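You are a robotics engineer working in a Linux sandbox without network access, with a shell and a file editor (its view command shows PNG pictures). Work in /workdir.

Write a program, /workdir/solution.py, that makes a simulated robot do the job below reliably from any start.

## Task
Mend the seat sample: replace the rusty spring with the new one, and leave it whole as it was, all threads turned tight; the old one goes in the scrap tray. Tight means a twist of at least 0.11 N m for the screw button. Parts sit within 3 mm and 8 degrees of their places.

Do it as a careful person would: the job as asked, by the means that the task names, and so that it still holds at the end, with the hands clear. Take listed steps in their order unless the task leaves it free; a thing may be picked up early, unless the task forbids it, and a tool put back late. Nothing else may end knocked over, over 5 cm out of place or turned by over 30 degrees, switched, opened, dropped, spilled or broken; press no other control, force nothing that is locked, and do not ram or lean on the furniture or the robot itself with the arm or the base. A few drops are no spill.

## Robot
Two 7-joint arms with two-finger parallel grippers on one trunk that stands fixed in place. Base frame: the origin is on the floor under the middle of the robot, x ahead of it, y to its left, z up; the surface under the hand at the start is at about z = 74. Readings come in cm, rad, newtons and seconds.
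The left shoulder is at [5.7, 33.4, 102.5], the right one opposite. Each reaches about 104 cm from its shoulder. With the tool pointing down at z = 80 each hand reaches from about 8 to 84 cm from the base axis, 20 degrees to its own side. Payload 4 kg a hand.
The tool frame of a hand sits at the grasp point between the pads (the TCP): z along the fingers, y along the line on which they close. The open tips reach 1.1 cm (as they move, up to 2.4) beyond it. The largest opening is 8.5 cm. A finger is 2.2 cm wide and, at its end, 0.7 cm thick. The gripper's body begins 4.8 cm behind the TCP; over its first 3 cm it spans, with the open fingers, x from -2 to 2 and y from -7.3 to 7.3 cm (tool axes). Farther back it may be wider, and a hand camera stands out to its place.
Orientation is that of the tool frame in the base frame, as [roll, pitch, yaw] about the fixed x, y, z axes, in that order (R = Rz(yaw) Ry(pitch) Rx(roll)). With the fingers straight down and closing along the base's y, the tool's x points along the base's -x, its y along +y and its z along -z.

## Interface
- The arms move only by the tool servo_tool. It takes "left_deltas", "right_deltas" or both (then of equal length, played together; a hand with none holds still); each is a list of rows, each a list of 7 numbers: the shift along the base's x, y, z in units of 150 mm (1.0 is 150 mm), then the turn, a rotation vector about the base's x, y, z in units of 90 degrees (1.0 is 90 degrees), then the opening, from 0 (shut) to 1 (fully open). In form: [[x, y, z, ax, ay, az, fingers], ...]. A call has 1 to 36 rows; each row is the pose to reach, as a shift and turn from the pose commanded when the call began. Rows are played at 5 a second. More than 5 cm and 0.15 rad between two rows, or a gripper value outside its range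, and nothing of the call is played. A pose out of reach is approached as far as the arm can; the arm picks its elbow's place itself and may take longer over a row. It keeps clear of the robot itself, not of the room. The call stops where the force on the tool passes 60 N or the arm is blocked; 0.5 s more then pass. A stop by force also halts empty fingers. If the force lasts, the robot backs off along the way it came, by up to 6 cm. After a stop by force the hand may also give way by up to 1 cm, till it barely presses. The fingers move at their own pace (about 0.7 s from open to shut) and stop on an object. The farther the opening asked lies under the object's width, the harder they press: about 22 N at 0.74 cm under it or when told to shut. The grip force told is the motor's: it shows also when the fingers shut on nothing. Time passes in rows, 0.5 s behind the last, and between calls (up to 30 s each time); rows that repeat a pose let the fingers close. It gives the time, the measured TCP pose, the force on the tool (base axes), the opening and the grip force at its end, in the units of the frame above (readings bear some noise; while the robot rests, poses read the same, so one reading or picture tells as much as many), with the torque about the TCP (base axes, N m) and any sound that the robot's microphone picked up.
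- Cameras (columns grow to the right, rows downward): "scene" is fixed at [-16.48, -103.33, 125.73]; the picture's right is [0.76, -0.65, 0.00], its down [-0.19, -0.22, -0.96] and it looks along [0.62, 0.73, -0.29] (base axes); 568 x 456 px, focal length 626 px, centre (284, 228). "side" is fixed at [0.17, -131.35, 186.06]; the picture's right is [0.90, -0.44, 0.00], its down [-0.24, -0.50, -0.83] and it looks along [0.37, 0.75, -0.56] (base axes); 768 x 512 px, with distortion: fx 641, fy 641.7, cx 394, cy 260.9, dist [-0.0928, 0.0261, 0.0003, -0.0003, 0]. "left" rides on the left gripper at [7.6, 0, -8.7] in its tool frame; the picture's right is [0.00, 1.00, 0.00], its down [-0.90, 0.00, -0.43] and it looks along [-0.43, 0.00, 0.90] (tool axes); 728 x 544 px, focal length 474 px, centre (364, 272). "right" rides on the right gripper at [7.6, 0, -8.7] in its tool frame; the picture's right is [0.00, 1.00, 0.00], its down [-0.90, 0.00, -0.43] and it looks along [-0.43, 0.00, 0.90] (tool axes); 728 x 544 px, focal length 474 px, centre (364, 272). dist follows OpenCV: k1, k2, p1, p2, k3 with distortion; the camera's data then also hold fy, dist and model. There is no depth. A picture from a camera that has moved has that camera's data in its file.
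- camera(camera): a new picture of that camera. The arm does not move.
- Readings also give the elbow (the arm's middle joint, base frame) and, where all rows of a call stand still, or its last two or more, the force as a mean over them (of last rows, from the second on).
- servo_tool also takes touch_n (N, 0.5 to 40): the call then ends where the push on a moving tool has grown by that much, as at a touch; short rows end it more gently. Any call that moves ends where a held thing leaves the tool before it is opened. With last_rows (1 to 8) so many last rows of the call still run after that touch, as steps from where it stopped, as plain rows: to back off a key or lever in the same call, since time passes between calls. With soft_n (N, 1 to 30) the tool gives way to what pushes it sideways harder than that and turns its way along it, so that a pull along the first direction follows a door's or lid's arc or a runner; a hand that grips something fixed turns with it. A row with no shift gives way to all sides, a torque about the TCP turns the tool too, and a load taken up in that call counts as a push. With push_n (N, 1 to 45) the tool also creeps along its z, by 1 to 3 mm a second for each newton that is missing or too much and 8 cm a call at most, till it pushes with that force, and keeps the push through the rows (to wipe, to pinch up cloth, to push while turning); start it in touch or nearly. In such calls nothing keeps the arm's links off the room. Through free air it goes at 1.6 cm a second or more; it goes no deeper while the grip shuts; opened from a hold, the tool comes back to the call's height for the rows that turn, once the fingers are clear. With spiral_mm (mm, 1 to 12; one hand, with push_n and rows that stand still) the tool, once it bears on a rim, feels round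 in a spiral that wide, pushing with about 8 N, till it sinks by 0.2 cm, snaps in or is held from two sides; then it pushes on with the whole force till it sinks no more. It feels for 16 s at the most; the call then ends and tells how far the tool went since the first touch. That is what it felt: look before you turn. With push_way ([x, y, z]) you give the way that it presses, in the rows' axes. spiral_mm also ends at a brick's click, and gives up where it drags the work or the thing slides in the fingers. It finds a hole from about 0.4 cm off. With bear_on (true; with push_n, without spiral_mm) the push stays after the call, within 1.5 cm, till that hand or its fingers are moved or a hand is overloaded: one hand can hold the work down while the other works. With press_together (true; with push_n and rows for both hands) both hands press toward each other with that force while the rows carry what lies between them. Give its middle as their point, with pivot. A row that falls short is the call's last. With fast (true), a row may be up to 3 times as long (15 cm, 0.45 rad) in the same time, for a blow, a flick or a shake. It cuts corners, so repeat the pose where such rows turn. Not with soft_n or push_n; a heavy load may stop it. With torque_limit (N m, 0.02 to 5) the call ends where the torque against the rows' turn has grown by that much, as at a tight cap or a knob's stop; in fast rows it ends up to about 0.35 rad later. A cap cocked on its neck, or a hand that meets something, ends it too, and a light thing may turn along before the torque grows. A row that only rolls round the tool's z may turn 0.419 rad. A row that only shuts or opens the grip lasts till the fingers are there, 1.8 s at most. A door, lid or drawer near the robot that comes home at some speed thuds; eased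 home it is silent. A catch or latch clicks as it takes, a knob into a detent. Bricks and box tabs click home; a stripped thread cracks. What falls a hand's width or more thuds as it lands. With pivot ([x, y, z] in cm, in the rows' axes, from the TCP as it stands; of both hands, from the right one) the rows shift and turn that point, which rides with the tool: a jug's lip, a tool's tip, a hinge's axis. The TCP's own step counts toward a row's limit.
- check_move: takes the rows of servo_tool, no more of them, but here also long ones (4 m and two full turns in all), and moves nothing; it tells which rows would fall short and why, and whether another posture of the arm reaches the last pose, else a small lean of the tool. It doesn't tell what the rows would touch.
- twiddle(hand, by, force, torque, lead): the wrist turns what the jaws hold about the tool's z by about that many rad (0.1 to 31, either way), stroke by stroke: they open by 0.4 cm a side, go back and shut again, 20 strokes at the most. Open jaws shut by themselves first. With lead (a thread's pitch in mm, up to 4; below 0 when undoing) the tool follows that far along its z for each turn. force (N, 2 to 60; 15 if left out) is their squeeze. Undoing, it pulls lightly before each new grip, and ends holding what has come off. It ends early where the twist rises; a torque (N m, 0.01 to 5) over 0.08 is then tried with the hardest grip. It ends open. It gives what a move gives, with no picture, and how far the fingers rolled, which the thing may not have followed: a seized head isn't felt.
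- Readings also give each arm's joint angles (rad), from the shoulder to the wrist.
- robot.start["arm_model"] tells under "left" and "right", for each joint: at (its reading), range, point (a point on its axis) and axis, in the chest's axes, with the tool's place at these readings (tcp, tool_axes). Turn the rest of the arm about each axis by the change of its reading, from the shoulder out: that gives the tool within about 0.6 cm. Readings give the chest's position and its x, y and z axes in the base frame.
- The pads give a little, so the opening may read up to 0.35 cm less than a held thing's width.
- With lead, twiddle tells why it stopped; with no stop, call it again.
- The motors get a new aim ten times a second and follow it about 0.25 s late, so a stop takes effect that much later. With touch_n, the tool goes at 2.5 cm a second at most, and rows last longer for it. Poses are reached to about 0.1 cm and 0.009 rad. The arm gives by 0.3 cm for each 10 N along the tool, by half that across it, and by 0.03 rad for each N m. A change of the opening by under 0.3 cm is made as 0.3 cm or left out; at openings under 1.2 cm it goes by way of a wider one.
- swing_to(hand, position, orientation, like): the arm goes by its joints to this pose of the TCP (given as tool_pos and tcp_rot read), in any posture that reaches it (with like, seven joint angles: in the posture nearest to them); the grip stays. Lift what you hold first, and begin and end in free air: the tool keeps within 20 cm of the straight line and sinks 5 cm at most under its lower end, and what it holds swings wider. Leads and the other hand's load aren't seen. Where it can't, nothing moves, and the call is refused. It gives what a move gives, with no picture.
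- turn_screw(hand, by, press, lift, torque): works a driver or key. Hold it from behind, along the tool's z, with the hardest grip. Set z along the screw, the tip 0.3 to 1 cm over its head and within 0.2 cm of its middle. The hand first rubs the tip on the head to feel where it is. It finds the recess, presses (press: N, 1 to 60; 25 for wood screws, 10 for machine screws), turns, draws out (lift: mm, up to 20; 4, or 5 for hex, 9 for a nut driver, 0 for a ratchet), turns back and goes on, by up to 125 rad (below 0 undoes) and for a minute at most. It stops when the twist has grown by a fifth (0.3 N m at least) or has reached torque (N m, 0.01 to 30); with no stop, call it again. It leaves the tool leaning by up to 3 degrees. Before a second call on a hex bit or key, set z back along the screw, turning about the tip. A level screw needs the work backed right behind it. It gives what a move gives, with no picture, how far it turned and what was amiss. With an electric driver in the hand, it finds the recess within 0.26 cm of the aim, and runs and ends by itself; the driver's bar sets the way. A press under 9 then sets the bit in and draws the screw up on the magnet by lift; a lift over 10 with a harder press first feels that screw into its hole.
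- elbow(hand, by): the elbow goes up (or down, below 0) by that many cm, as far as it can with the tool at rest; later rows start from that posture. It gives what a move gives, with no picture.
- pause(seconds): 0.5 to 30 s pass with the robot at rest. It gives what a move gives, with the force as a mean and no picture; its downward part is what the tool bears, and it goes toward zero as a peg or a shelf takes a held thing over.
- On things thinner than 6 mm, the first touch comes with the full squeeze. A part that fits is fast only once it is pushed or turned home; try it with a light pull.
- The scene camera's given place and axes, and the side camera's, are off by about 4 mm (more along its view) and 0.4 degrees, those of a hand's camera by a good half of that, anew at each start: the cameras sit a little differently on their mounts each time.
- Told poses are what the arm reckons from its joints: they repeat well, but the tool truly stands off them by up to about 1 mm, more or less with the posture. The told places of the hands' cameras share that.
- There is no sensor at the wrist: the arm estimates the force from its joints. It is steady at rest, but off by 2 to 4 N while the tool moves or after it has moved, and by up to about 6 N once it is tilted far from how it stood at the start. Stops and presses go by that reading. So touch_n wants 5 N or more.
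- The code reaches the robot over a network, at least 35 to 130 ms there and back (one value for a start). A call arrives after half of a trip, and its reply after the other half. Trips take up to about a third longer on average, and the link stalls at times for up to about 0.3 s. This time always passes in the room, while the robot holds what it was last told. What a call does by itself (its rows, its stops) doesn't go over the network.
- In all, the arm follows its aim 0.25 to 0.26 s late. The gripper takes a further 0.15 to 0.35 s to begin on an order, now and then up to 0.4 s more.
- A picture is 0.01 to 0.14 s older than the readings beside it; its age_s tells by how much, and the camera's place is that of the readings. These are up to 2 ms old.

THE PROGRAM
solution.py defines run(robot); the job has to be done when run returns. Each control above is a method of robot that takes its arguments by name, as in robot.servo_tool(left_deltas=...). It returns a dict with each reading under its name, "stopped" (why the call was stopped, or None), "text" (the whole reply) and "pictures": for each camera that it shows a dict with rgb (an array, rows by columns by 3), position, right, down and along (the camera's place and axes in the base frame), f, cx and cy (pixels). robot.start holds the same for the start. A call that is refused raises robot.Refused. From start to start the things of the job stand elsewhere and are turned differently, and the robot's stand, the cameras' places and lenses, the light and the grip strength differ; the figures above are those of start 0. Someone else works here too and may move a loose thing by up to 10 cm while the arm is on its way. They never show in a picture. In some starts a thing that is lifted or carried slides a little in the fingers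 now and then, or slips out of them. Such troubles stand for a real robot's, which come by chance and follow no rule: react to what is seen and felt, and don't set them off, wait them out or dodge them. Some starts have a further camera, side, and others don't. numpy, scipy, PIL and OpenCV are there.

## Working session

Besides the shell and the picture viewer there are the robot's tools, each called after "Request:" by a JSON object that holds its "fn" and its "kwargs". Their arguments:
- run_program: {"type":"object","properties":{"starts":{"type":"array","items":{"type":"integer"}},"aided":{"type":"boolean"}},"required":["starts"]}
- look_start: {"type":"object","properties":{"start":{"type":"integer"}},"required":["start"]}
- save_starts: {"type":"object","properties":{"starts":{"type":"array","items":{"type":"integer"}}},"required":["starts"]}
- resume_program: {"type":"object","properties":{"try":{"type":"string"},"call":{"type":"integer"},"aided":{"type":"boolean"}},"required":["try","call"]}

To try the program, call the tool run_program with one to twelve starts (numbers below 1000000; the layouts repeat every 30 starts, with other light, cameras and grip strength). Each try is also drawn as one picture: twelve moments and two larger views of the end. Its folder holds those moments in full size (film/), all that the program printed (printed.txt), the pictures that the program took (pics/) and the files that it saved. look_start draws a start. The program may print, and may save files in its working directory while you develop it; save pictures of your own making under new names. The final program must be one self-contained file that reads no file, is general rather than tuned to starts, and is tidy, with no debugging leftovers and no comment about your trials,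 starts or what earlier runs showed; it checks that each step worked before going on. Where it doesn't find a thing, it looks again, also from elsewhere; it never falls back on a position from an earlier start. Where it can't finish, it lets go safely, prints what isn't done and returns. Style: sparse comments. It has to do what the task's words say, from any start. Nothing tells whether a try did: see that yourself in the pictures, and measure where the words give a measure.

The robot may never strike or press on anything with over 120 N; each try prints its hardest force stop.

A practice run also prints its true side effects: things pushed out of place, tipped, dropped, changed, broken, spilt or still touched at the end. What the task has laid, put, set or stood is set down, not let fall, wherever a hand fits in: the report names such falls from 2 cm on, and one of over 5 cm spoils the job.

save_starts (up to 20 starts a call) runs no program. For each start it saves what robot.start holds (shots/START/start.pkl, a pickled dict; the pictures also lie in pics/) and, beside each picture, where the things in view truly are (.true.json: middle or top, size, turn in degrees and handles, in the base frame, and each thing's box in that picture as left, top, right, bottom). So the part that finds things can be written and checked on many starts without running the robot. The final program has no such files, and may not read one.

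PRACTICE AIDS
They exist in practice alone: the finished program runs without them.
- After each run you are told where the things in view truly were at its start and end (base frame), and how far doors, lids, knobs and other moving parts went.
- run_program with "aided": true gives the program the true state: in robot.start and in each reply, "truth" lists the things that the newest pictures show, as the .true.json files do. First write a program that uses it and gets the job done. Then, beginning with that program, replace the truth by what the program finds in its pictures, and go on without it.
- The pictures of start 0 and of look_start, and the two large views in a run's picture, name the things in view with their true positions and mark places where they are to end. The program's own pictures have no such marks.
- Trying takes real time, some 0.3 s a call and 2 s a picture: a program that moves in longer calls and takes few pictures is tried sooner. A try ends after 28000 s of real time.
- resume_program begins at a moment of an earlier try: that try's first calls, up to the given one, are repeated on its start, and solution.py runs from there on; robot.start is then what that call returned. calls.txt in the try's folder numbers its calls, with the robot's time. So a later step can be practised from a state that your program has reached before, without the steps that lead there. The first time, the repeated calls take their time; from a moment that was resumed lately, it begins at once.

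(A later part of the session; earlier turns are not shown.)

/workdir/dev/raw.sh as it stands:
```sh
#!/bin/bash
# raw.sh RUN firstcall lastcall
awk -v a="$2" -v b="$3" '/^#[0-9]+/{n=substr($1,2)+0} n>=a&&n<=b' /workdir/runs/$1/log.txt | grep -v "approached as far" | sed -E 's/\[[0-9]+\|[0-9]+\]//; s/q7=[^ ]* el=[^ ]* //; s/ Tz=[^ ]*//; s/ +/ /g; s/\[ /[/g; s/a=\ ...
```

Request:
{"fn": "run_program", "kwargs": {"starts": [31,32,35,37,38,41,42,44,45,46,48,49], "aided": true}}

```text
start 31: the program ran to its end; ended at 1262 s after 790 calls; force stops 0; side effects: none; picture: runs/021_start31/film.png
truly, at the start (base frame, cm): frame block middle [60.5, 21.3, 77.9], turned -90.0 degrees; frame block middle [60.5, -4.3, 77.9], turned -90.0 degrees; seat slat middle [60.5, 8.5, 80.1], turned -90.0 degrees; spring middle [60.5, 16.6, 83.2], turned -90.0 degrees; spring middle [43.2, 28.2, 77.0], turned -172.0 degrees; spring middle [60.5, 5.8, 83.2], turned -90.0 degrees; spring middle [60.5, 0.4, 83.2], turned -90.0 degrees; edge foam block middle [60.5, 21.3, 83.2], turned -90.0 degrees; edge foam block middle [60.5, -4.3, 83.2], turned -90.0 degrees; felt pad middle [60.5, 8.5, 86.8], turned -90.0 degrees; firm foam pad middle [60.5, 8.5, 88.3], turned -90.0 degrees; soft foam pad middle [60.5, 8.5, 90.0], turned -90.0 degrees; cover pad middle [60.5, 8.5, 91.7], turned -90.0 degrees; screw button middle [60.5, 21.3, 93.4], turned -90.0 degrees; screw button middle [60.5, -4.3, 93.4], turned -90.0 degrees; rusty spring middle [60.5, 11.2, 83.2], turned -90.0 degrees
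truly, at the end (base frame, cm): frame block middle [60.5, 21.3, 77.9], turned -90.0 degrees; frame block middle [60.5, -4.3, 77.9], turned -90.0 degrees; seat slat middle [60.5, 8.5, 80.1], turned -90.0 degrees; spring middle [60.5, 16.6, 83.1], turned -90.0 degrees; spring middle [60.5, 11.2, 83.1], turned -172.0 degrees; spring middle [60.5, 5.8, 83.1], turned -90.0 degrees; spring middle [60.5, 0.4, 83.1], turned -90.0 degrees; edge foam block middle [60.5, 21.3, 83.1], turned -90.0 degrees; edge foam block middle [60.4, -4.3, 83.1], turned -90.0 degrees; felt pad middle [60.5, 8.5, 86.7], turned -90.0 degrees; firm foam pad middle [60.4, 8.5, 88.2], turned -90.0 degrees; soft foam pad middle [60.4, 8.5, 89.9], turned -90.0 degrees; cover pad middle [60.4, 8.5, 91.6], turned -90.0 degrees; screw button middle [60.5, 21.3, 93.4], turned -60.0 degrees; screw button middle [60.5, -4.3, 93.4], turned -64.0 degrees; rusty spring middle [48.7, -18.5, 77.4], turned -90.0 degrees
Trying to take off the soft foam pad: the soft foam pad sticks on the rods

start 32: the program ran to its end; ended at 1157 s after 729 calls; force stops 0; side effects: none; picture: runs/021_start32/film.png
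truly, at the start (base frame, cm): frame block middle [55.5, 26.3, 77.9], turned -90.0 degrees; frame block middle [55.5, 0.7, 77.9], turned -90.0 degrees; seat slat middle [55.5, 13.5, 80.1], turned -90.0 degrees; spring middle [55.5, 21.6, 83.2], turned -90.0 degrees; spring middle [40.5, 35.1, 77.0], turned 51.0 degrees; spring middle [55.5, 10.8, 83.2], turned -90.0 degrees; spring middle [55.5, 5.4, 83.2], turned -90.0 degrees; edge foam block middle [55.5, 26.3, 83.2], turned -90.0 degrees; edge foam block middle [55.5, 0.7, 83.2], turned -90.0 degrees; felt pad middle [55.5, 13.5, 86.8], turned -90.0 degrees; firm foam pad middle [55.5, 13.5, 88.3], turned -90.0 degrees; soft foam pad middle [55.5, 13.5, 90.0], turned -90.0 degrees; cover pad middle [55.5, 13.5, 91.7], turned -90.0 degrees; screw button middle [55.5, 26.3, 93.4], turned -90.0 degrees; screw button middle [55.5, 0.7, 93.4], turned -90.0 degrees; rusty spring middle [55.5, 16.2, 83.2], turned -90.0 degrees
truly, at the end (base frame, cm): frame block middle [55.5, 26.3, 77.9], turned -90.0 degrees; frame block middle [55.5, 0.7, 77.9], turned -90.0 degrees; seat slat middle [55.5, 13.5, 80.1], turned -90.0 degrees; spring middle [55.5, 21.6, 83.1], turned -90.0 degrees; spring middle [55.6, 16.2, 83.1], turned 51.0 degrees; spring middle [55.5, 10.8, 83.1], turned -90.0 degrees; spring middle [55.6, 5.4, 83.1], turned -90.0 degrees; edge foam block middle [55.5, 26.3, 83.1], turned -90.0 degrees; edge foam block middle [55.6, 0.7, 83.1], turned -90.0 degrees; felt pad middle [55.6, 13.4, 86.7], turned -90.0 degrees; firm foam pad middle [55.5, 13.6, 88.2], turned -90.0 degrees; soft foam pad middle [55.5, 13.6, 89.9], turned -90.0 degrees; cover pad middle [55.5, 13.5, 91.6], turned -90.0 degrees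; screw button middle [55.5, 26.3, 93.4], turned 67.0 degrees; screw button middle [55.5, 0.7, 93.4], turned 167.0 degrees; rusty spring middle [43.8, -13.5, 77.4], turned -90.0 degrees

start 35: the program ran to its end; ended at 1287 s after 790 calls; force stops 0; side effects: none; picture: runs/021_start35/film.png
truly, at the start (base frame, cm): frame block middle [65.5, 31.3, 77.9], turned -90.0 degrees; frame block middle [65.5, 5.7, 77.9], turned -90.0 degrees; seat slat middle [65.5, 18.5, 80.1], turned -90.0 degrees; spring middle [65.5, 26.6, 83.2], turned -90.0 degrees; spring middle [54.4, 43.7, 77.0], turned 71.0 degrees; spring middle [65.5, 15.8, 83.2], turned -90.0 degrees; spring middle [65.5, 10.4, 83.2], turned -90.0 degrees; edge foam block middle [65.5, 31.3, 83.2], turned -90.0 degrees; edge foam block middle [65.5, 5.7, 83.2], turned -90.0 degrees; felt pad middle [65.5, 18.5, 86.8], turned -90.0 degrees; firm foam pad middle [65.5, 18.5, 88.3], turned -90.0 degrees; soft foam pad middle [65.5, 18.5, 90.0], turned -90.0 degrees; cover pad middle [65.5, 18.5, 91.7], turned -90.0 degrees; screw button middle [65.5, 31.3, 93.4], turned -90.0 degrees; screw button middle [65.5, 5.7, 93.4], turned -90.0 degrees; rusty spring middle [65.5, 21.2, 83.2], turned -90.0 degrees
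truly, at the end (base frame, cm): frame block middle [65.5, 31.3, 77.9], turned -90.0 degrees; frame block middle [65.4, 5.7, 77.9], turned -90.0 degrees; seat slat middle [65.5, 18.5, 80.1], turned -90.0 degrees; spring middle [65.5, 26.6, 83.1], turned -90.0 degrees; spring middle [65.5, 21.2, 83.1], turned 70.0 degrees; spring middle [65.5, 15.8, 83.1], turned -90.0 degrees; spring middle [65.5, 10.4, 83.1], turned -90.0 degrees; edge foam block middle [65.4, 31.3, 83.1], turned -90.0 degrees; edge foam block middle [65.5, 5.6, 83.1], turned -90.0 degrees; felt pad middle [65.5, 18.5, 86.7], turned -90.0 degrees; firm foam pad middle [65.4, 18.6, 88.2], turned -90.0 degrees; soft foam pad middle [65.5, 18.4, 89.9], turned -90.0 degrees; cover pad middle [65.4, 18.5, 91.6], turned -90.0 degrees; screw button middle [65.5, 31.3, 93.4], turned 84.0 degrees; screw button middle [65.4, 5.7, 93.4], turned -140.0 degrees; rusty spring middle [53.7, -8.5, 77.4], turned -90.0 degrees
Trying to put back the firm foam pad: the firm foam pad is not in the hand
Trying to put back the firm foam pad: the left hand met something on its way
Trying to put back the firm foam pad: the firm foam pad is not in the hand
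Trying to put back the soft foam pad: the soft foam pad is not in the hand

start 37: the program ran to its end; ended at 789 s after 490 calls; force stops 0; side effects: none; picture: runs/021_start37/film.png
truly, at the start (base frame, cm): frame block middle [55.5, 31.3, 77.9], turned -90.0 degrees; frame block middle [55.5, 5.7, 77.9], turned -90.0 degrees; seat slat middle [55.5, 18.5, 80.1], turned -90.0 degrees; spring middle [55.5, 26.6, 83.2], turned -90.0 degrees; spring middle [57.6, 46.0, 77.0], turned 149.0 degrees; spring middle [55.5, 15.8, 83.2], turned -90.0 degrees; spring middle [55.5, 10.4, 83.2], turned -90.0 degrees; edge foam block middle [55.5, 31.3, 83.2], turned -90.0 degrees; edge foam block middle [55.5, 5.7, 83.2], turned -90.0 degrees; felt pad middle [55.5, 18.5, 86.8], turned -90.0 degrees; firm foam pad middle [55.5, 18.5, 88.3], turned -90.0 degrees; soft foam pad middle [55.5, 18.5, 90.0], turned -90.0 degrees; cover pad middle [55.5, 18.5, 91.7], turned -90.0 degrees; screw button middle [55.5, 31.3, 93.4], turned -90.0 degrees; screw button middle [55.5, 5.7, 93.4], turned -90.0 degrees; rusty spring middle [55.5, 21.2, 83.2], turned -90.0 degrees
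truly, at the end (base frame, cm): frame block middle [55.5, 31.3, 77.9], turned -90.0 degrees; frame block middle [55.5, 5.7, 77.9], turned -90.0 degrees; seat slat middle [55.5, 18.5, 80.1], turned -90.0 degrees; spring middle [55.5, 26.6, 83.2], turned -90.0 degrees; spring middle [57.6, 46.0, 77.0], turned 149.0 degrees; spring middle [55.5, 15.8, 83.2], turned -90.0 degrees; spring middle [55.5, 10.4, 83.2], turned -90.0 degrees; edge foam block middle [55.5, 31.3, 83.2], turned -90.0 degrees; edge foam block middle [55.5, 5.7, 83.2], turned -90.0 degrees; felt pad middle [41.7, 19.1, 79.8], turned -88.0 degrees; firm foam pad middle [41.7, 19.1, 78.3], turned -88.0 degrees; soft foam pad middle [42.1, 19.0, 76.6], turned -89.0 degrees; cover pad middle [42.1, 19.1, 74.9], turned -90.0 degrees; screw button middle [68.0, 37.0, 74.9], turned -50.0 degrees; screw button middle [58.0, -9.9, 74.9], turned -15.0 degrees; rusty spring middle [55.5, 21.2, 83.2], turned -90.0 degrees
Trying to take off the felt pad: the felt pad is not in the hand
Trying to take off the felt pad: the felt pad is nowhere to be seen
Trying to take off the felt pad: the felt pad is nowhere to be seen
Trying to take off the felt pad: the felt pad is nowhere to be seen
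Trying to take off the felt pad: the felt pad is nowhere to be seen
Trying to take off the felt pad: the felt pad is nowhere to be seen
Not done: take off the felt pad; scrap the rusty spring; fit the new spring; put back the felt pad; put back the firm foam pad; put back the soft foam pad; put back the cover pad; screw on the left button; screw on the right button

start 38: the program ran to its end; ended at 1184 s after 754 calls; force stops 0; side effects: none; picture: runs/021_start38/film.png
truly, at the start (base frame, cm): frame block middle [55.5, 26.3, 77.9], turned -90.0 degrees; frame block middle [55.5, 0.7, 77.9], turned -90.0 degrees; seat slat middle [55.5, 13.5, 80.1], turned -90.0 degrees; spring middle [55.5, 21.6, 83.2], turned -90.0 degrees; spring middle [43.5, 40.0, 77.0], turned 77.0 degrees; spring middle [55.5, 10.8, 83.2], turned -90.0 degrees; spring middle [55.5, 5.4, 83.2], turned -90.0 degrees; edge foam block middle [55.5, 26.3, 83.2], turned -90.0 degrees; edge foam block middle [55.5, 0.7, 83.2], turned -90.0 degrees; felt pad middle [55.5, 13.5, 86.8], turned -90.0 degrees; firm foam pad middle [55.5, 13.5, 88.3], turned -90.0 degrees; soft foam pad middle [55.5, 13.5, 90.0], turned -90.0 degrees; cover pad middle [55.5, 13.5, 91.7], turned -90.0 degrees; screw button middle [55.5, 26.3, 93.4], turned -90.0 degrees; screw button middle [55.5, 0.7, 93.4], turned -90.0 degrees; rusty spring middle [55.5, 16.2, 83.2], turned -90.0 degrees
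truly, at the end (base frame, cm): frame block middle [55.4, 26.3, 77.9], turned -90.0 degrees; frame block middle [55.5, 0.7, 77.9], turned -90.0 degrees; seat slat middle [55.5, 13.5, 80.1], turned -90.0 degrees; spring middle [55.4, 21.6, 83.1], turned -90.0 degrees; spring middle [55.5, 16.3, 83.1], turned 79.0 degrees; spring middle [55.5, 10.8, 83.1], turned -90.0 degrees; spring middle [55.5, 5.4, 83.1], turned -90.0 degrees; edge foam block middle [55.5, 26.3, 83.1], turned -90.0 degrees; edge foam block middle [55.5, 0.7, 83.1], turned -90.0 degrees; felt pad middle [55.5, 13.5, 86.7], turned -90.0 degrees; firm foam pad middle [55.4, 13.6, 88.2], turned -90.0 degrees; soft foam pad middle [55.4, 13.5, 89.9], turned -90.0 degrees; cover pad middle [55.5, 13.5, 91.6], turned -90.0 degrees; screw button middle [55.4, 26.3, 93.4], turned -80.0 degrees; screw button middle [55.5, 0.7, 93.4], turned -139.0 degrees; rusty spring middle [43.8, -13.5, 77.4], turned -90.0 degrees
Trying to take off the cover pad: the cover pad is not in the hand
Trying to screw on the left button: the left button is not between the fingers

start 41: the program ran to its end; ended at 1089 s after 737 calls; force stops 0; side effects: none; picture: runs/021_start41/film.png
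truly, at the start (base frame, cm): frame block middle [60.5, 26.3, 77.9], turned -90.0 degrees; frame block middle [60.5, 0.7, 77.9], turned -90.0 degrees; seat slat middle [60.5, 13.5, 80.1], turned -90.0 degrees; spring middle [60.5, 21.6, 83.2], turned -90.0 degrees; spring middle [43.9, 27.8, 77.0], turned 84.0 degrees; spring middle [60.5, 10.8, 83.2], turned -90.0 degrees; spring middle [60.5, 5.4, 83.2], turned -90.0 degrees; edge foam block middle [60.5, 26.3, 83.2], turned -90.0 degrees; edge foam block middle [60.5, 0.7, 83.2], turned -90.0 degrees; felt pad middle [60.5, 13.5, 86.8], turned -90.0 degrees; firm foam pad middle [60.5, 13.5, 88.3], turned -90.0 degrees; soft foam pad middle [60.5, 13.5, 90.0], turned -90.0 degrees; cover pad middle [60.5, 13.5, 91.7], turned -90.0 degrees; screw button middle [60.5, 26.3, 93.4], turned -90.0 degrees; screw button middle [60.5, 0.7, 93.4], turned -90.0 degrees; rusty spring middle [60.5, 16.2, 83.2], turned -90.0 degrees
truly, at the end (base frame, cm): frame block middle [60.5, 26.3, 77.9], turned -90.0 degrees; frame block middle [60.5, 0.7, 77.9], turned -90.0 degrees; seat slat middle [60.5, 13.5, 80.1], turned -90.0 degrees; spring middle [60.5, 21.6, 83.2], turned -90.0 degrees; spring middle [60.6, 16.2, 83.2], turned 84.0 degrees; spring middle [60.5, 10.8, 83.2], turned -90.0 degrees; spring middle [60.5, 5.4, 83.2], turned -90.0 degrees; edge foam block middle [60.6, 26.3, 83.2], turned -90.0 degrees; edge foam block middle [60.5, 0.7, 83.2], turned -90.0 degrees; felt pad middle [60.5, 13.4, 86.8], turned -90.0 degrees; firm foam pad middle [61.0, 40.0, 78.3], turned -180.0 degrees; soft foam pad middle [61.1, 40.0, 76.6], turned 180.0 degrees; cover pad middle [61.1, 40.0, 74.9], turned 180.0 degrees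; screw button middle [74.0, 29.0, 74.9], turned -35.0 degrees; screw button middle [47.0, 1.0, 74.9], turned -14.0 degrees; rusty spring middle [48.8, -13.7, 77.4], turned -90.0 degrees
Trying to put back the firm foam pad: the firm foam pad sticks on the rods
Trying to put back the firm foam pad: the firm foam pad sticks on the rods
Trying to put back the firm foam pad: the firm foam pad sticks on the rods
Trying to put back the firm foam pad: the firm foam pad sticks on the rods
Trying to put back the firm foam pad: the firm foam pad sticks on the rods
Trying to put back the firm foam pad: the firm foam pad sticks on the rods
Not done: put back the firm foam pad; put back the soft foam pad; put back the cover pad; screw on the left button; screw on the right button

start 42: the program ran to its end; ended at 1217 s after 762 calls; force stops 0; side effects: none; picture: runs/021_start42/film.png
truly, at the start (base frame, cm): frame block middle [60.5, 21.3, 77.9], turned -90.0 degrees; frame block middle [60.5, -4.3, 77.9], turned -90.0 degrees; seat slat middle [60.5, 8.5, 80.1], turned -90.0 degrees; spring middle [60.5, 16.6, 83.2], turned -90.0 degrees; spring middle [45.8, 27.3, 77.0], turned 168.0 degrees; spring middle [60.5, 5.8, 83.2], turned -90.0 degrees; spring middle [60.5, 0.4, 83.2], turned -90.0 degrees; edge foam block middle [60.5, 21.3, 83.2], turned -90.0 degrees; edge foam block middle [60.5, -4.3, 83.2], turned -90.0 degrees; felt pad middle [60.5, 8.5, 86.8], turned -90.0 degrees; firm foam pad middle [60.5, 8.5, 88.3], turned -90.0 degrees; soft foam pad middle [60.5, 8.5, 90.0], turned -90.0 degrees; cover pad middle [60.5, 8.5, 91.7], turned -90.0 degrees; screw button middle [60.5, 21.3, 93.4], turned -90.0 degrees; screw button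 middle [60.5, -4.3, 93.4], turned -90.0 degrees; rusty spring middle [60.5, 11.2, 83.2], turned -90.0 degrees
truly, at the end (base frame, cm): frame block middle [60.5, 21.3, 77.9], turned -90.0 degrees; frame block middle [60.5, -4.3, 77.9], turned -90.0 degrees; seat slat middle [60.5, 8.5, 80.1], turned -90.0 degrees; spring middle [60.5, 16.5, 83.1], turned -90.0 degrees; spring middle [60.5, 11.2, 83.1], turned 168.0 degrees; spring middle [60.5, 5.8, 83.1], turned -90.0 degrees; spring middle [60.5, 0.4, 83.1], turned -90.0 degrees; edge foam block middle [60.5, 21.3, 83.1], turned -90.0 degrees; edge foam block middle [60.5, -4.3, 83.1], turned -90.0 degrees; felt pad middle [60.5, 8.4, 86.7], turned -90.0 degrees; firm foam pad middle [60.5, 8.4, 88.2], turned -90.0 degrees; soft foam pad middle [60.5, 8.4, 89.9], turned -90.0 degrees; cover pad middle [60.5, 8.4, 91.6], turned -90.0 degrees; screw button middle [60.5, 21.3, 93.4], turned -60.0 degrees; screw button middle [60.5, -4.3, 93.4], turned -28.0 degrees; rusty spring middle [48.7, -18.5, 77.4], turned -90.0 degrees

start 44: the program ran to its end; ended at 1473 s after 945 calls; force stops 0; side effects: none; picture: runs/021_start44/film.png
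truly, at the start (base frame, cm): frame block middle [60.5, 21.3, 77.9], turned -90.0 degrees; frame block middle [60.5, -4.3, 77.9], turned -90.0 degrees; seat slat middle [60.5, 8.5, 80.1], turned -90.0 degrees; spring middle [60.5, 16.6, 83.2], turned -90.0 degrees; spring middle [49.8, 25.4, 77.0], turned 148.0 degrees; spring middle [60.5, 5.8, 83.2], turned -90.0 degrees; spring middle [60.5, 0.4, 83.2], turned -90.0 degrees; edge foam block middle [60.5, 21.3, 83.2], turned -90.0 degrees; edge foam block middle [60.5, -4.3, 83.2], turned -90.0 degrees; felt pad middle [60.5, 8.5, 86.8], turned -90.0 degrees; firm foam pad middle [60.5, 8.5, 88.3], turned -90.0 degrees; soft foam pad middle [60.5, 8.5, 90.0], turned -90.0 degrees; cover pad middle [60.5, 8.5, 91.7], turned -90.0 degrees; screw button middle [60.5, 21.3, 93.4], turned -90.0 degrees; screw button middle [60.5, -4.3, 93.4], turned -90.0 degrees; rusty spring middle [60.5, 11.2, 83.2], turned -90.0 degrees
truly, at the end (base frame, cm): frame block middle [60.5, 21.3, 77.9], turned -90.0 degrees; frame block middle [60.5, -4.3, 77.9], turned -90.0 degrees; seat slat middle [60.5, 8.5, 80.1], turned -90.0 degrees; spring middle [60.5, 16.6, 83.1], turned -90.0 degrees; spring middle [60.4, 11.2, 83.1], turned -152.0 degrees; spring middle [60.5, 5.8, 83.1], turned -90.0 degrees; spring middle [60.5, 0.4, 83.1], turned -90.0 degrees; edge foam block middle [60.5, 21.3, 83.1], turned -90.0 degrees; edge foam block middle [60.5, -4.3, 83.1], turned -90.0 degrees; felt pad middle [60.5, 8.5, 86.7], turned -90.0 degrees; firm foam pad middle [60.5, 8.5, 88.2], turned -90.0 degrees; soft foam pad middle [60.5, 8.5, 89.9], turned -90.0 degrees; cover pad middle [60.4, 8.5, 91.6], turned -90.0 degrees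; screw button middle [60.5, 21.3, 93.4], turned 142.0 degrees; screw button middle [60.5, -4.3, 93.4], turned -21.0 degrees; rusty spring middle [48.7, -18.4, 77.4], turned -89.0 degrees
Trying to put back the firm foam pad: the firm foam pad sticks on the rods
Trying to put back the firm foam pad: the firm foam pad sticks on the rods
Trying to put back the firm foam pad: the firm foam pad sticks on the rods

start 45: the program ran to its end; ended at 1208 s after 734 calls; force stops 0; side effects: none; picture: runs/021_start45/film.png
truly, at the start (base frame, cm): frame block middle [60.5, 31.3, 77.9], turned -90.0 degrees; frame block middle [60.5, 5.7, 77.9], turned -90.0 degrees; seat slat middle [60.5, 18.5, 80.1], turned -90.0 degrees; spring middle [60.5, 26.6, 83.2], turned -90.0 degrees; spring middle [53.4, 41.1, 77.0], turned -11.0 degrees; spring middle [60.5, 15.8, 83.2], turned -90.0 degrees; spring middle [60.5, 10.4, 83.2], turned -90.0 degrees; edge foam block middle [60.5, 31.3, 83.2], turned -90.0 degrees; edge foam block middle [60.5, 5.7, 83.2], turned -90.0 degrees; felt pad middle [60.5, 18.5, 86.8], turned -90.0 degrees; firm foam pad middle [60.5, 18.5, 88.3], turned -90.0 degrees; soft foam pad middle [60.5, 18.5, 90.0], turned -90.0 degrees; cover pad middle [60.5, 18.5, 91.7], turned -90.0 degrees; screw button middle [60.5, 31.3, 93.4], turned -90.0 degrees; screw button middle [60.5, 5.7, 93.4], turned -90.0 degrees; rusty spring middle [60.5, 21.2, 83.2], turned -90.0 degrees
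truly, at the end (base frame, cm): frame block middle [60.5, 31.3, 77.8], turned -90.0 degrees; frame block middle [60.5, 5.7, 77.8], turned -90.0 degrees; seat slat middle [60.5, 18.5, 80.0], turned -90.0 degrees; spring middle [60.5, 26.7, 83.1], turned -90.0 degrees; spring middle [60.5, 21.3, 83.1], turned 89.0 degrees; spring middle [60.5, 15.9, 83.1], turned -90.0 degrees; spring middle [60.5, 10.4, 83.1], turned -90.0 degrees; edge foam block middle [60.5, 31.3, 83.1], turned -90.0 degrees; edge foam block middle [60.5, 5.7, 83.1], turned -90.0 degrees; felt pad middle [60.4, 18.5, 86.7], turned -90.0 degrees; firm foam pad middle [60.4, 18.5, 88.2], turned -90.0 degrees; soft foam pad middle [60.4, 18.6, 89.9], turned -90.0 degrees; cover pad middle [60.4, 18.5, 91.6], turned -90.0 degrees; screw button middle [60.5, 31.3, 93.3], turned 160.0 degrees; screw button middle [60.5, 5.7, 93.3], turned -90.0 degrees; rusty spring middle [48.8, -8.6, 77.4], turned -88.0 degrees
Trying to take off the soft foam pad: the soft foam pad is not in the hand
Trying to put back the felt pad: the felt pad is not in the hand

start 46: the program ran to its end; ended at 1180 s after 743 calls; force stops 0; side effects: none; picture: runs/021_start46/film.png
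truly, at the start (base frame, cm): frame block middle [60.5, 21.3, 77.9], turned -90.0 degrees; frame block middle [60.5, -4.3, 77.9], turned -90.0 degrees; seat slat middle [60.5, 8.5, 80.1], turned -90.0 degrees; spring middle [60.5, 16.6, 83.2], turned -90.0 degrees; spring middle [73.2, 18.9, 77.0], turned -96.0 degrees; spring middle [60.5, 5.8, 83.2], turned -90.0 degrees; spring middle [60.5, 0.4, 83.2], turned -90.0 degrees; edge foam block middle [60.5, 21.3, 83.2], turned -90.0 degrees; edge foam block middle [60.5, -4.3, 83.2], turned -90.0 degrees; felt pad middle [60.5, 8.5, 86.8], turned -90.0 degrees; firm foam pad middle [60.5, 8.5, 88.3], turned -90.0 degrees; soft foam pad middle [60.5, 8.5, 90.0], turned -90.0 degrees; cover pad middle [60.5, 8.5, 91.7], turned -90.0 degrees; screw button middle [60.5, 21.3, 93.4], turned -90.0 degrees; screw button middle [60.5, -4.3, 93.4], turned -90.0 degrees; rusty spring middle [60.5, 11.2, 83.2], turned -90.0 degrees
truly, at the end (base frame, cm): frame block middle [60.4, 21.3, 77.9], turned -90.0 degrees; frame block middle [60.5, -4.3, 77.9], turned -90.0 degrees; seat slat middle [60.5, 8.5, 80.1], turned -90.0 degrees; spring middle [60.5, 16.6, 83.1], turned -90.0 degrees; spring middle [60.5, 11.2, 83.1], turned -66.0 degrees; spring middle [60.5, 5.8, 83.1], turned -90.0 degrees; spring middle [60.5, 0.4, 83.1], turned -90.0 degrees; edge foam block middle [60.4, 21.3, 83.1], turned -90.0 degrees; edge foam block middle [60.5, -4.3, 83.1], turned -90.0 degrees; felt pad middle [60.4, 8.5, 86.7], turned -90.0 degrees; firm foam pad middle [60.5, 8.5, 88.2], turned -90.0 degrees; soft foam pad middle [60.4, 8.5, 89.9], turned -90.0 degrees; cover pad middle [60.4, 8.5, 91.6], turned -90.0 degrees;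 screw button middle [60.4, 21.3, 93.4], turned -7.0 degrees; screw button middle [60.5, -4.3, 93.4], turned -24.0 degrees; rusty spring middle [48.7, -18.6, 77.4], turned -89.0 degrees

start 48: the program ran to its end; ended at 1290 s after 812 calls; force stops 0; side effects: none; picture: runs/021_start48/film.png
truly, at the start (base frame, cm): frame block middle [65.5, 21.3, 77.9], turned -90.0 degrees; frame block middle [65.5, -4.3, 77.9], turned -90.0 degrees; seat slat middle [65.5, 8.5, 80.1], turned -90.0 degrees; spring middle [65.5, 16.6, 83.2], turned -90.0 degrees; spring middle [52.1, 17.4, 77.0], turned 67.0 degrees; spring middle [65.5, 5.8, 83.2], turned -90.0 degrees; spring middle [65.5, 0.4, 83.2], turned -90.0 degrees; edge foam block middle [65.5, 21.3, 83.2], turned -90.0 degrees; edge foam block middle [65.5, -4.3, 83.2], turned -90.0 degrees; felt pad middle [65.5, 8.5, 86.8], turned -90.0 degrees; firm foam pad middle [65.5, 8.5, 88.3], turned -90.0 degrees; soft foam pad middle [65.5, 8.5, 90.0], turned -90.0 degrees; cover pad middle [65.5, 8.5, 91.7], turned -90.0 degrees; screw button middle [65.5, 21.3, 93.4], turned -90.0 degrees; screw button middle [65.5, -4.3, 93.4], turned -90.0 degrees; rusty spring middle [65.5, 11.2, 83.2], turned -90.0 degrees
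truly, at the end (base frame, cm): frame block middle [65.5, 21.3, 77.9], turned -90.0 degrees; frame block middle [65.5, -4.3, 77.9], turned -90.0 degrees; seat slat middle [65.5, 8.5, 80.1], turned -90.0 degrees; spring middle [65.5, 16.6, 83.1], turned -90.0 degrees; spring middle [65.5, 11.3, 83.1], turned 58.0 degrees; spring middle [65.5, 5.8, 83.1], turned -90.0 degrees; spring middle [65.5, 0.4, 83.1], turned -90.0 degrees; edge foam block middle [65.6, 21.3, 83.1], turned -90.0 degrees; edge foam block middle [65.4, -4.3, 83.1], turned -90.0 degrees; felt pad middle [65.5, 8.5, 86.7], turned -90.0 degrees; firm foam pad middle [65.5, 8.5, 88.2], turned -90.0 degrees; soft foam pad middle [65.4, 8.5, 89.9], turned -90.0 degrees; cover pad middle [65.5, 8.6, 91.6], turned -90.0 degrees; screw button middle [65.5, 21.3, 93.4], turned 37.0 degrees; screw button middle [65.5, -4.3, 93.4], turned 1.0 degrees; rusty spring middle [53.8, -18.4, 77.4], turned -90.0 degrees
Trying to take off the felt pad: the felt pad sticks on the rods
Trying to screw on the left button: the left button is not between the fingers

start 49: the program ran to its end; ended at 1213 s after 756 calls; force stops 0; side effects: none; picture: runs/021_start49/film.png
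truly, at the start (base frame, cm): frame block middle [60.5, 21.3, 77.9], turned -90.0 degrees; frame block middle [60.5, -4.3, 77.9], turned -90.0 degrees; seat slat middle [60.5, 8.5, 80.1], turned -90.0 degrees; spring middle [60.5, 16.6, 83.2], turned -90.0 degrees; spring middle [43.6, 19.3, 77.0], turned 129.0 degrees; spring middle [60.5, 5.8, 83.2], turned -90.0 degrees; spring middle [60.5, 0.4, 83.2], turned -90.0 degrees; edge foam block middle [60.5, 21.3, 83.2], turned -90.0 degrees; edge foam block middle [60.5, -4.3, 83.2], turned -90.0 degrees; felt pad middle [60.5, 8.5, 86.8], turned -90.0 degrees; firm foam pad middle [60.5, 8.5, 88.3], turned -90.0 degrees; soft foam pad middle [60.5, 8.5, 90.0], turned -90.0 degrees; cover pad middle [60.5, 8.5, 91.7], turned -90.0 degrees; screw button middle [60.5, 21.3, 93.4], turned -90.0 degrees; screw button middle [60.5, -4.3, 93.4], turned -90.0 degrees; rusty spring middle [60.5, 11.2, 83.2], turned -90.0 degrees
truly, at the end (base frame, cm): frame block middle [60.5, 21.3, 77.9], turned -90.0 degrees; frame block middle [60.5, -4.3, 77.9], turned -90.0 degrees; seat slat middle [60.5, 8.5, 80.1], turned -90.0 degrees; spring middle [60.5, 16.6, 83.1], turned -90.0 degrees; spring middle [60.5, 11.2, 83.1], turned 130.0 degrees; spring middle [60.5, 5.8, 83.1], turned -90.0 degrees; spring middle [60.5, 0.4, 83.1], turned -90.0 degrees; edge foam block middle [60.5, 21.3, 83.1], turned -90.0 degrees; edge foam block middle [60.5, -4.3, 83.1], turned -90.0 degrees; felt pad middle [60.5, 8.5, 86.7], turned -90.0 degrees; firm foam pad middle [60.5, 8.5, 88.2], turned -90.0 degrees; soft foam pad middle [60.5, 8.5, 89.9], turned -90.0 degrees; cover pad middle [60.5, 8.5, 91.6], turned -90.0 degrees;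 screw button middle [60.5, 21.3, 93.4], turned 62.0 degrees; screw button middle [60.5, -4.3, 93.4], turned -100.0 degrees; rusty spring middle [48.7, -18.4, 77.4], turned -90.0 degrees
```

```bash
cd /workdir; cat > dev/ev.sh <<'E'
#!/bin/bash
# ev.sh RUN pattern before after [nth]: raw log around the nth PRINT matching
n=$(awk -v p="$2" -v k="${5:-1}" '/^#[0-9]+/{n=substr($1,2)+0} /PRINT/ && $0~p {if(++c==k){print n; exit}}' /workdir/runs/$1/log.txt)
bash /workdir/dev/raw.sh $1 $((n-$3)) $((n+$4))
E
export V='^#[0-9]+ pic|T spring|T rusty|find_rod|hangs|T edge|T seat'; W=230 bash dev/ev.sh 021_start37 'not in the hand' 3 8; echo; W=230 bash dev/ev.sh 021_start38 'not in the hand' 3 5
```

```text
#341 l n=5 d=[0. 0. 2.] o=4.7 {t12.0} -> [55.45 18.47 98.44] h=1.58 F=[-1.1, -0.1, -1.5] w=4.92 gf=5.3 
#342 l n=1 d=[-0.02 0. 1.01] o=4.7 -> [55.43 18.48 99.47] h=1.58 F=[-1.4, 0.0, -0.1] w=4.92 gf=5.6 
#343 l n=4 d=[-13.44 0.5 -0.01] o=4.7 -> [42.02 18.99 99.42] h=1.58 F=[0.7, 0.2, -1.2] w=4.92 gf=5.1 
 H felt [-0.02 -0.03 2.42] tilt 1 CHANGED
#344 l n=5 d=[-0. -0. -15.71] o=4.7 -> [42.08 18.95 90.62] h=1.58 F=[-1.3, -0.2, 2.0] w=4.64 gf=0.1 STOP
 ~ stopped in row 3 (left hand): the held thing left the tool
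 H felt [0. -0.36 10.82] tilt 0 CHANGED
PRINT Trying to take off the felt: the felt is not in the hand
#345 l n=3 d=[0. 0. 8.82] o=4.7 -> [42.02 18.91 99.48] h=1.58 F=[-1.6, 0.9, 0.4] w=4.64 gf=0.0 
#346 l n=5 d=[13.45 6.54 1.54] a=[-0.01 -0. -0. ] o=4.7 -> [55.53 25.55 100.89] h=1.57 F=[-1.6, 0.0, 0.1] w=4.64 gf=0.1 
 T felt (41.7, 19.1, 79.8) -88.0 0 79.2
 T firm (41.7, 19.1, 78.3) -88.0 0 77.4
 T soft (42.1, 19.0, 76.6) -89.0 0 75.8
 T cover (42.1, 19.1, 74.9) -90.0 0 74.0
 fit_resting felt [56.15 18.48 86.14] h=89.89 tilt=0.00 moved=[0.63 -0. -0. ] m=0.14/0.00 s=1.00
 fit_resting felt [38.75 19.15 73.94] h=91.68 tilt=0.00 moved=[-0.25 0.65 0. ] m=0.60/0.57 s=0.84
 fit_resting felt [38.65 22.59 73.94] h=91.68 tilt=0.00 moved=[-0.35 0.09 0. ] m=0.48/0.08 s=0.79
 fit_resting felt [38.89 14.33 73.94] h=91.66 tilt=0.00 moved=[-0.11 -0.17 0. ] m=0.49/0.23 s=0.70
 fit_resting felt [38.53 26.38 73.94] h=91.70 tilt=0.00 moved=[-0.47 -0.12 0. ] m=0.44/0.10 s=0.74
 fit_resting felt [45.94 17.81 86.14] h=91.67 tilt=0.00 moved=[0.94 -0.19 -0. ] m=0.39/0.17 s=0.64
 fit_resting felt [44.91 23.99 86.14] h=98.29 tilt=0.00 moved=[-0.09 -0.01 0. ] m=0.13/0.04 s=0.49
 fit_resting felt [66.31 18.95 86.14] h=24.14 tilt=0.00 moved=[-0.19 -0.05 -0. ] m=0.11/0.10 s=0.65
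#348 l n=3 d=[-4.04 6.97 5.98] o=4.7 -> [51.41 32.51 106.97] h=1.57 F=[0.5, 0.9, -0.6] w=4.64 gf=0.0 
 fit_resting felt [55.68 18.48 86.14] h=90.47 tilt=0.00 moved=[0.16 0. -0. ] m=0.14/0.00 s=0.82
 fit_resting felt [40.2 18.16 73.94] h=92.90 tilt=0.00 moved=[-0.3 0.16 0. ] m=0.47/0.45 s=0.79
 fit_resting felt [40.45 13.83 73.94] h=93.51 tilt=0.00 moved=[-0.05 -0.17 0. ] m=0.47/0.40 s=0.76
 fit_resting felt [40.03 22.12 73.94] h=93.12 tilt=0.00 moved=[-0.47 0.12 0. ] m=0.30/0.05 s=0.83
 fit_resting felt [39.84 25.99 73.94] h=93.37 tilt=0.00 moved=[-0.16 -0.01 0. ] m=0.24/0.04 s=0.89
#350 l n=7 d=[-10.98 -18.01 2.99] o=4.7 -> [40.47 14.43 109.94] h=1.57 F=[-1.2, 1.4, -0.6] w=4.64 gf=0.0 
 fit_resting felt [55.42 18.45 86.14] h=89.77 tilt=0.00 moved=[-0.09 -0.03 0. ] m=0.08/0.06 s=0.64
 fit_resting felt [42.14 16.82 73.94] h=89.32 tilt=0.00 moved=[0.14 -0.18 0. ] m=0.32/0.29 s=0.73
 fit_resting felt [42.1 13. 73.94] h=89.31 tilt=0.00 moved=[0.1 -0. 0. ] m=0.20/0.02 s=0.84
 fit_resting felt [42.05 8.85 73.94] h=89.23 tilt=0.00 moved=[0.05 -0.15 0. ] m=0.15/0.05 s=1.00
 fit_resting felt [30.98 -25.54 73.94] h=90.47 tilt=0.00 moved=[-0.02 -0.04 0. ] m=0.53/0.04 s=0.67
#352 l n=9 d=[-1. 24.01 -0. ] a=[-0. -0. 1.03] o=4.7 -> [39.44 38.57 109.97] h=2.61 F=[-0.3, -0.2, -0.1] w=4.64 gf=0.1 

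 T cover (55.4, 13.4, 94.7) -90.0 0 93.8
 fit_held cover hold=[-0. 0. 2.33] rot=[-0. -0.03 0.14] world=[55.41 13.41 93.84] h=89.92 tilt=0.05 m=0.97 s=0.28
 ease cove to 19.90 size 0.0 lag [-0.01 0. ] slip -0.02 pitch -0.0 gf 31.3
#199 l n=5 d=[0. 0. 2.] o=4.7 {t12.0} -> [55.46 13.37 98.22] h=1.57 F=[0.2, -0.6, -0.7] w=5.47 gf=31.0 
#200 l n=1 d=[0. -0.03 1.26] o=4.7 -> [55.43 13.39 99.43] h=1.57 F=[-0.2, -1.0, 0.1] w=5.47 gf=31.3 
#201 l n=4 d=[-13.45 0.62 0. ] o=4.7 -> [41.96 13.98 99.41] h=1.57 F=[0.6, -0.4, 1.9] w=4.4 gf=0.0 STOP
 ~ heard: thud | stopped in row 4 (left hand): the held thing left the tool
 H cover [-0.15 -1.55 24.5 ] tilt 0 CHANGED
PRINT Trying to take off the cover: the cover is not in the hand
#202 l n=5 d=[13.54 6.51 6.19] o=4.7 -> [55.52 20.52 105.67] h=1.57 F=[-0.3, -1.3, 0.9] w=4.73 gf=0.1 
 T cover (40.5, 13.9, 74.9) -90.0 0 74.0
 fit_resting cover [55.5 13.49 90.75] h=89.95 tilt=0.00 moved=[0. 0. 0.] m=0.00/0.00 s=1.00
 fit_resting cover [40.5 13.89 73.95] h=89.70 tilt=0.00 moved=[-0. 0.39 -0. ] m=0.88/0.86 s=0.84
#204 l n=5 d=[-14.97 0.39 -6.17] o=4.7 -> [40.5 20.88 99.35] h=1.56 F=[0.1, 0.3, 1.3] w=4.73 gf=0.0 
#205 l n=4 d=[0.01 0. -10.62] o=4.7 -> [40.55 20.85 88.82] h=1.56 F=[0.6, -1.0, 1.7] w=4.73 gf=0.1 
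 fit_resting cover [40.49 13.89 73.95] h=89.80 tilt=0.00 moved=[-0.01 0. 0. ] m=0.94/0.79 s=1.00
 fit_resting cover [40.49 13.89 73.95] h=89.80 tilt=0.00 moved=[-0.01 0.39 0. ] m=0.94/0.79 s=1.00
 fit_resting cover [40.5 17.3 73.95] h=89.79 tilt=0.00 moved=[0. -0.2 0. ] m=0.88/0.16 s=0.83
 fit_resting cover [40.48 10.12 73.95] h=89.80 tilt=0.00 moved=[-0.02 0.62 0. ] m=0.78/0.12 s=0.88
 fit_resting cover [40.52 21.03 73.95] h=89.80 tilt=0.00 moved=[0.02 -0.47 0. ] m=0.87/0.17 s=0.72
 fit_resting cover [40.49 13.89 73.95] h=89.80 tilt=0.00 moved=[-0.01 0.39 0. ] m=0.94/0.79 s=1.00
 fit_resting cover [40.5 17.3 73.95] h=89.79 tilt=0.00 moved=[0. -0.2 0. ] m=0.88/0.16 s=0.83
 fit_resting cover [40.48 10.12 73.95] h=89.80 tilt=0.00 moved=[-0.02 0.62 0. ] m=0.78/0.12 s=0.88
 fit_resting cover [40.52 21.03 73.95] h=89.80 tilt=0.00 moved=[0.02 -0.47 0. ] m=0.87/0.17 s=0.72
```

```bash
cd /workdir; export V='^#[0-9]+ pic|T spring|T rusty|find_rod|hangs|T edge|T seat|fit_resting|^ ~ stopped in row . .left hand.: the held'; for k in 1 2 3; do W=150 bash dev/ev.sh 021_start35 'not in the hand' 2 2 $k; echo; done; for k in 1 2; do W=150 bash dev/ev.sh 021_start45 'not in the hand' 2 2 $k; echo; done
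```

```text
#466 l n=5 d=[0. 0. 2.] o=4.7 {t12.0} -> [52.08 18.88 81.67] h=1.57 F=[-0.8, -0.4, -1.9] w=4.76 gf=0.1 STOP
 H firm [0.22 -0.09 3.37] tilt 0 CHANGED
#467 l n=1 d=[0. 0.02 -0.05] o=4.7 {t12.0} -> [52.08 18.88 81.66] h=1.57 F=[-0.8, -0.4, -2.0] w=4.76 gf=0.1 
#468 l n=6 d=[0. -0.01 17.75] o=4.7 -> [52.13 18.89 99.28] h=1.57 F=[-0.6, -1.0, -0.9] w=4.72 gf=0.0 
 H firm [0.17 -0.16 20.98] tilt 0 CHANGED
PRINT Trying to put back the firm: the firm is not in the hand
#469 l n=3 d=[-0.05 7.03 0.03] o=4.7 -> [52.02 25.98 99.31] h=1.57 F=[-1.3, -1.7, -0.7] w=4.72 gf=0.0 
#470 l n=3 d=[0.01 -0.02 -7.23] o=4.7 -> [52.04 25.95 92.19] h=1.57 F=[-0.9, -0.7, -0.9] w=4.76 gf=0.1 

#482 l n=5 d=[0. 0. 2.] o=4.7 {t12.0} -> [52.03 18.95 81.17] h=1.57 F=[-0.7, -0.4, -2.5] w=4.92 gf=8.0 STOP
 H firm [0.14 0.07 2.67] tilt 0 CHANGED
#483 l n=1 d=[-0.02 0.01 0.46] o=4.7 {t12.0} -> [52.05 18.96 81.64] h=1.57 F=[0.1, -0.7, -1.7] w=4.92 gf=0.3 STOP
 H firm [0.23 0.06 3.34] tilt 0 CHANGED
PRINT Trying to put back the firm: the left hand met something on its way
#484 l n=1 d=[-0.05 0.04 -0. ] o=4.7 -> [52.05 18.96 81.63] h=1.57 F=[-0.3, -0.8, -1.8] w=4.68 gf=0.1 
PRINT Trying to put back the firm: the firm is not in the hand
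#485 l n=6 d=[0.03 -0.03 17.75] o=4.7 -> [52.03 18.91 99.32] h=1.57 F=[-0.5, 0.1, -0.5] w=4.68 gf=0.0 
#486 l n=3 d=[-0.03 7.05 0.02] o=4.7 -> [51.95 26.06 99.31] h=1.57 F=[-0.7, -1.8, -0.8] w=4.68 gf=0.1 

#543 l pause {'seconds': 0.5} -> [51.99 18.92 78.14] h=1.57 F=[-1.2, -2.0, 1.0] w=4.8 gf=5.5 
#544 l n=1 d=[0. 0. 0.] o=4.7 -> [51.96 19.01 78.07] h=1.57 F=[-0.9, -1.6, 1.0] w=4.84 gf=5.8 STOP
#545 l n=5 d=[0. 0. 2.] o=4.7 {t12.0} -> [51.88 18.98 79.77] h=1.57 F=[-1.4, -0.8, -2.0] w=4.72 gf=0.0 STOP
 H soft [0.23 0.12 3.17] tilt 0 CHANGED
PRINT Trying to put back the soft: the soft is not in the hand
#546 l n=6 d=[0. 0. 19.62] o=4.7 -> [51.91 19. 99.27] h=1.57 F=[-1.3, 0.9, -0.8] w=4.72 gf=0.0 
#547 l n=3 d=[0.12 7.04 0.03] o=4.7 -> [51.98 26.04 99.38] h=1.57 F=[-0.1, -1.4, -0.7] w=4.72 gf=0.1 

 T soft (60.5, 18.5, 94.8) -90.0 1 93.8
 fit_held soft hold=[0.01 -0.02 2.6 ] rot=[0. 0.73 0.36] world=[60.47 18.48 93.88] h=90.06 tilt=0.41 m=0.99 s=0.30
 ease soft to 19.90 size 0.0 lag [-0.04 0.07] slip 0.25 pitch 0.7 gf 3.4
#225 l n=5 d=[0. 0. 2.] o=4.7 {t12.0} -> [60.49 18.54 98.46] h=1.58 F=[-0.5, 1.4, -0.7] w=4.1 gf=2.5 
#226 l n=1 d=[-0. 0.01 1. ] o=4.7 -> [60.49 18.57 99.32] h=1.58 F=[-1.8, 0.6, -0.3] w=4.68 gf=0.0 STOP
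 H soft [0.1 -0.05 9.32] tilt 0 CHANGED
PRINT Trying to take off the soft: the soft is not in the hand
#227 l n=3 d=[0.04 6.9 4.7 ] a=[0.02 0.01 -0.01] o=4.7 -> [60.5 25.47 104.01] h=1.57 F=[-0.9, 0.9, -1.1] w=4.68 gf=0.0 

#413 l pause {'seconds': 0.5} -> [46.01 18.91 81.54] h=1.57 F=[-0.3, 0.5, -0.4] w=4.88 gf=0.3 
#414 l n=1 d=[0. 0. 0.] o=4.7 -> [45.99 18.91 81.53] h=1.57 F=[-0.2, 0.4, -0.4] w=4.84 gf=1.3 
#415 l n=5 d=[0. 0. 2.] o=4.7 {t12.0} -> [45.97 18.92 83.52] h=1.58 F=[-0.7, 1.7, -1.9] w=4.68 gf=0.1 
 H felt [0.08 -0.07 3.72] tilt 0 CHANGED
PRINT Trying to put back the felt: the felt is not in the hand
#416 l n=5 d=[-0.02 0. 15.96] o=4.7 -> [45.92 18.93 99.43] h=1.58 F=[-1.5, 0.9, -1.6] w=4.68 gf=0.0 
#417 l n=3 d=[0.05 7.01 0.01] a=[-0. 0. -0.01] o=4.7 -> [45.97 25.97 99.46] h=1.58 F=[-0.9, 0.7, -0.7] w=4.68 gf=0.1 
```

```bash
cd /workdir; export V='^#[0-9]+ pic|T spring|T rusty|find_rod|hangs|T edge|T seat|fit_resting'; W=170 bash dev/raw.sh 021_start35 460 467; echo;  W=170 bash dev/raw.sh 021_start35 476 482; echo; W=170 bash dev/raw.sh 021_start35 490 497; echo; W=170 bash dev/raw.sh 021_start45 408 415
```

```text
#460 l n=6 d=[0.01 0.01 -2.8 ] o=7.0 {t12.0} -> [52.05 18.91 79.62] h=1.57 F=[-0.3, -1.1, -0.2] w=7.04 gf=0.1 
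 fit_between firm [52.05 18.91 77.29] h=90.02 tilt=0.00 moved=[0.01 0. -0. ] m=0.98
#462 l n=1 d=[0.01 0. 0. ] o=7.0 -> [52.07 18.9 79.67] h=1.57 F=[-0.5, -1.0, -0.3] w=7.04 gf=0.0 
#463 l n=1 d=[0. 0. 0.] o=4.7 -> [52.05 18.9 79.65] h=1.57 F=[-0.7, -0.3, -0.6] w=4.84 gf=6.2 STOP
 ~ stopped in row 1 (left hand): the held thing left the tool
 H firm [0.2 0.05 1.35] tilt 0 
#464 l pause {'seconds': 0.5} -> [52.06 18.9 79.66] h=1.57 F=[-0.3, -0.8, -1.5] w=5.04 gf=6.1 
#465 l n=1 d=[0. 0. 0.] o=4.7 -> [52.08 18.9 79.62] h=1.57 F=[-0.3, -0.9, -0.8] w=4.84 gf=6.1 STOP
 ~ stopped in row 1 (left hand): the held thing left the tool
#466 l n=5 d=[0. 0. 2.] o=4.7 {t12.0} -> [52.08 18.88 81.67] h=1.57 F=[-0.8, -0.4, -1.9] w=4.76 gf=0.1 STOP
 ~ stopped in row 5 (left hand): the held thing left the tool
 H firm [0.22 -0.09 3.37] tilt 0 CHANGED
#467 l n=1 d=[0. 0.02 -0.05] o=4.7 {t12.0} -> [52.08 18.88 81.66] h=1.57 F=[-0.8, -0.4, -2.0] w=4.76 gf=0.1 

#476 l n=6 d=[0.02 -0. -2.8 ] o=7.0 {t12.0} -> [52. 18.98 79.68] h=1.57 F=[0.1, -1.1, -0.3] w=7.04 gf=0.1 
 fit_between firm [52. 19. 77.29] h=89.91 tilt=0.00 moved=[-0.02 -0. -0. ] m=1.00
#478 l n=1 d=[-0.01 0.01 -0.01] o=7.0 -> [52. 18.97 79.68] h=1.57 F=[0.1, -1.3, -0.3] w=7.04 gf=0.0 
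#479 l n=1 d=[0. 0. 0.] o=4.7 -> [52.02 18.97 79.64] h=1.57 F=[-0.1, -1.1, -0.3] w=4.88 gf=6.6 STOP
 ~ stopped in row 1 (left hand): the held thing left the tool
 H firm [0.13 0.08 1.34] tilt 0 
#480 l pause {'seconds': 0.5} -> [52.01 18.97 79.66] h=1.57 F=[0.0, -1.0, -0.4] w=5.32 gf=9.8 
#481 l n=1 d=[0. 0. 0.] o=4.7 -> [52.01 18.96 79.63] h=1.57 F=[0.6, -1.1, -0.4] w=4.8 gf=4.9 STOP
 ~ stopped in row 1 (left hand): the held thing left the tool
#482 l n=5 d=[0. 0. 2.] o=4.7 {t12.0} -> [52.03 18.95 81.17] h=1.57 F=[-0.7, -0.4, -2.5] w=4.92 gf=8.0 STOP
 ~ stopped in row 4 (left hand): the held thing left the tool
 H firm [0.14 0.07 2.67] tilt 0 CHANGED

#490 l n=3 d=[-0.03 0.04 7.28] o=7.0 -> [51.96 26. 99.39] h=1.57 F=[-0.6, -0.2, -1.1] w=7.08 gf=0.0 
#491 l n=3 d=[0.1 -7.04 -0. ] o=7.0 -> [52.1 18.93 99.38] h=1.57 F=[-1.0, -1.3, -0.3] w=7.08 gf=0.1 
#492 l n=5 d=[-0.01 0.02 -16.95] o=7.0 -> [52.02 19.03 82.47] h=1.57 F=[-0.3, -0.9, -1.2] w=7.08 gf=0.2 
#493 l n=6 d=[0.01 -0.01 -2.81] o=7.0 {t12.0} -> [52.03 19.03 79.65] h=1.57 F=[-1.0, -1.2, 0.4] w=7.08 gf=0.0 
 fit_between firm [52.08 19. 77.29] h=89.95 tilt=0.00 moved=[0.02 -0. -0. ] m=0.98
#495 l n=1 d=[0.03 -0.01 -0. ] o=7.0 -> [52.16 19. 79.69] h=1.57 F=[-1.5, -0.7, -0.7] w=7.08 gf=0.2 
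#496 l n=1 d=[0. 0. 0.] o=4.7 -> [52.16 19.01 79.77] h=1.57 F=[-1.5, -0.7, 1.5] w=4.84 gf=3.0 
 H firm [0.1 0.04 1.47] tilt 0 
#497 l pause {'seconds': 0.5} -> [52.16 19.01 79.77] h=1.57 F=[-1.3, -0.7, 1.9] w=4.84 gf=3.6 

#408 l n=5 d=[-0.02 -0.03 -15.77] o=7.0 -> [46.03 18.88 83.78] h=1.57 F=[-0.8, 0.6, -0.4] w=7.14 gf=0.1 
#409 l n=5 d=[-0.01 0.01 -2.22] o=7.0 {t12.0} -> [45.95 18.9 81.51] h=1.57 F=[-0.1, 0.7, -0.6] w=7.14 gf=0.0 
 fit_between felt [46.01 18.93 79.17] h=90.00 tilt=0.00 moved=[-0. -0. -0.] m=0.99
#411 l n=1 d=[0.02 0.01 0. ] o=7.0 -> [46. 18.95 81.47] h=1.57 F=[0.3, 0.7, -0.5] w=7.14 gf=0.1 
#412 l n=1 d=[0. 0. 0.] o=4.7 -> [46. 18.92 81.48] h=1.57 F=[0.0, 1.0, -0.2] w=5.11 gf=3.1 STOP
 ~ stopped in row 1 (left hand): the held thing left the tool
 H felt [0.08 0. 1.68] tilt 0 
#413 l pause {'seconds': 0.5} -> [46.01 18.91 81.54] h=1.57 F=[-0.3, 0.5, -0.4] w=4.88 gf=0.3 
#414 l n=1 d=[0. 0. 0.] o=4.7 -> [45.99 18.91 81.53] h=1.57 F=[-0.2, 0.4, -0.4] w=4.84 gf=1.3 
#415 l n=5 d=[0. 0. 2.] o=4.7 {t12.0} -> [45.97 18.92 83.52] h=1.58 F=[-0.7, 1.7, -1.9] w=4.68 gf=0.1 
 H felt [0.08 -0.07 3.72] tilt 0 CHANGED
PRINT Trying to put back the felt: the felt is not in the hand
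```

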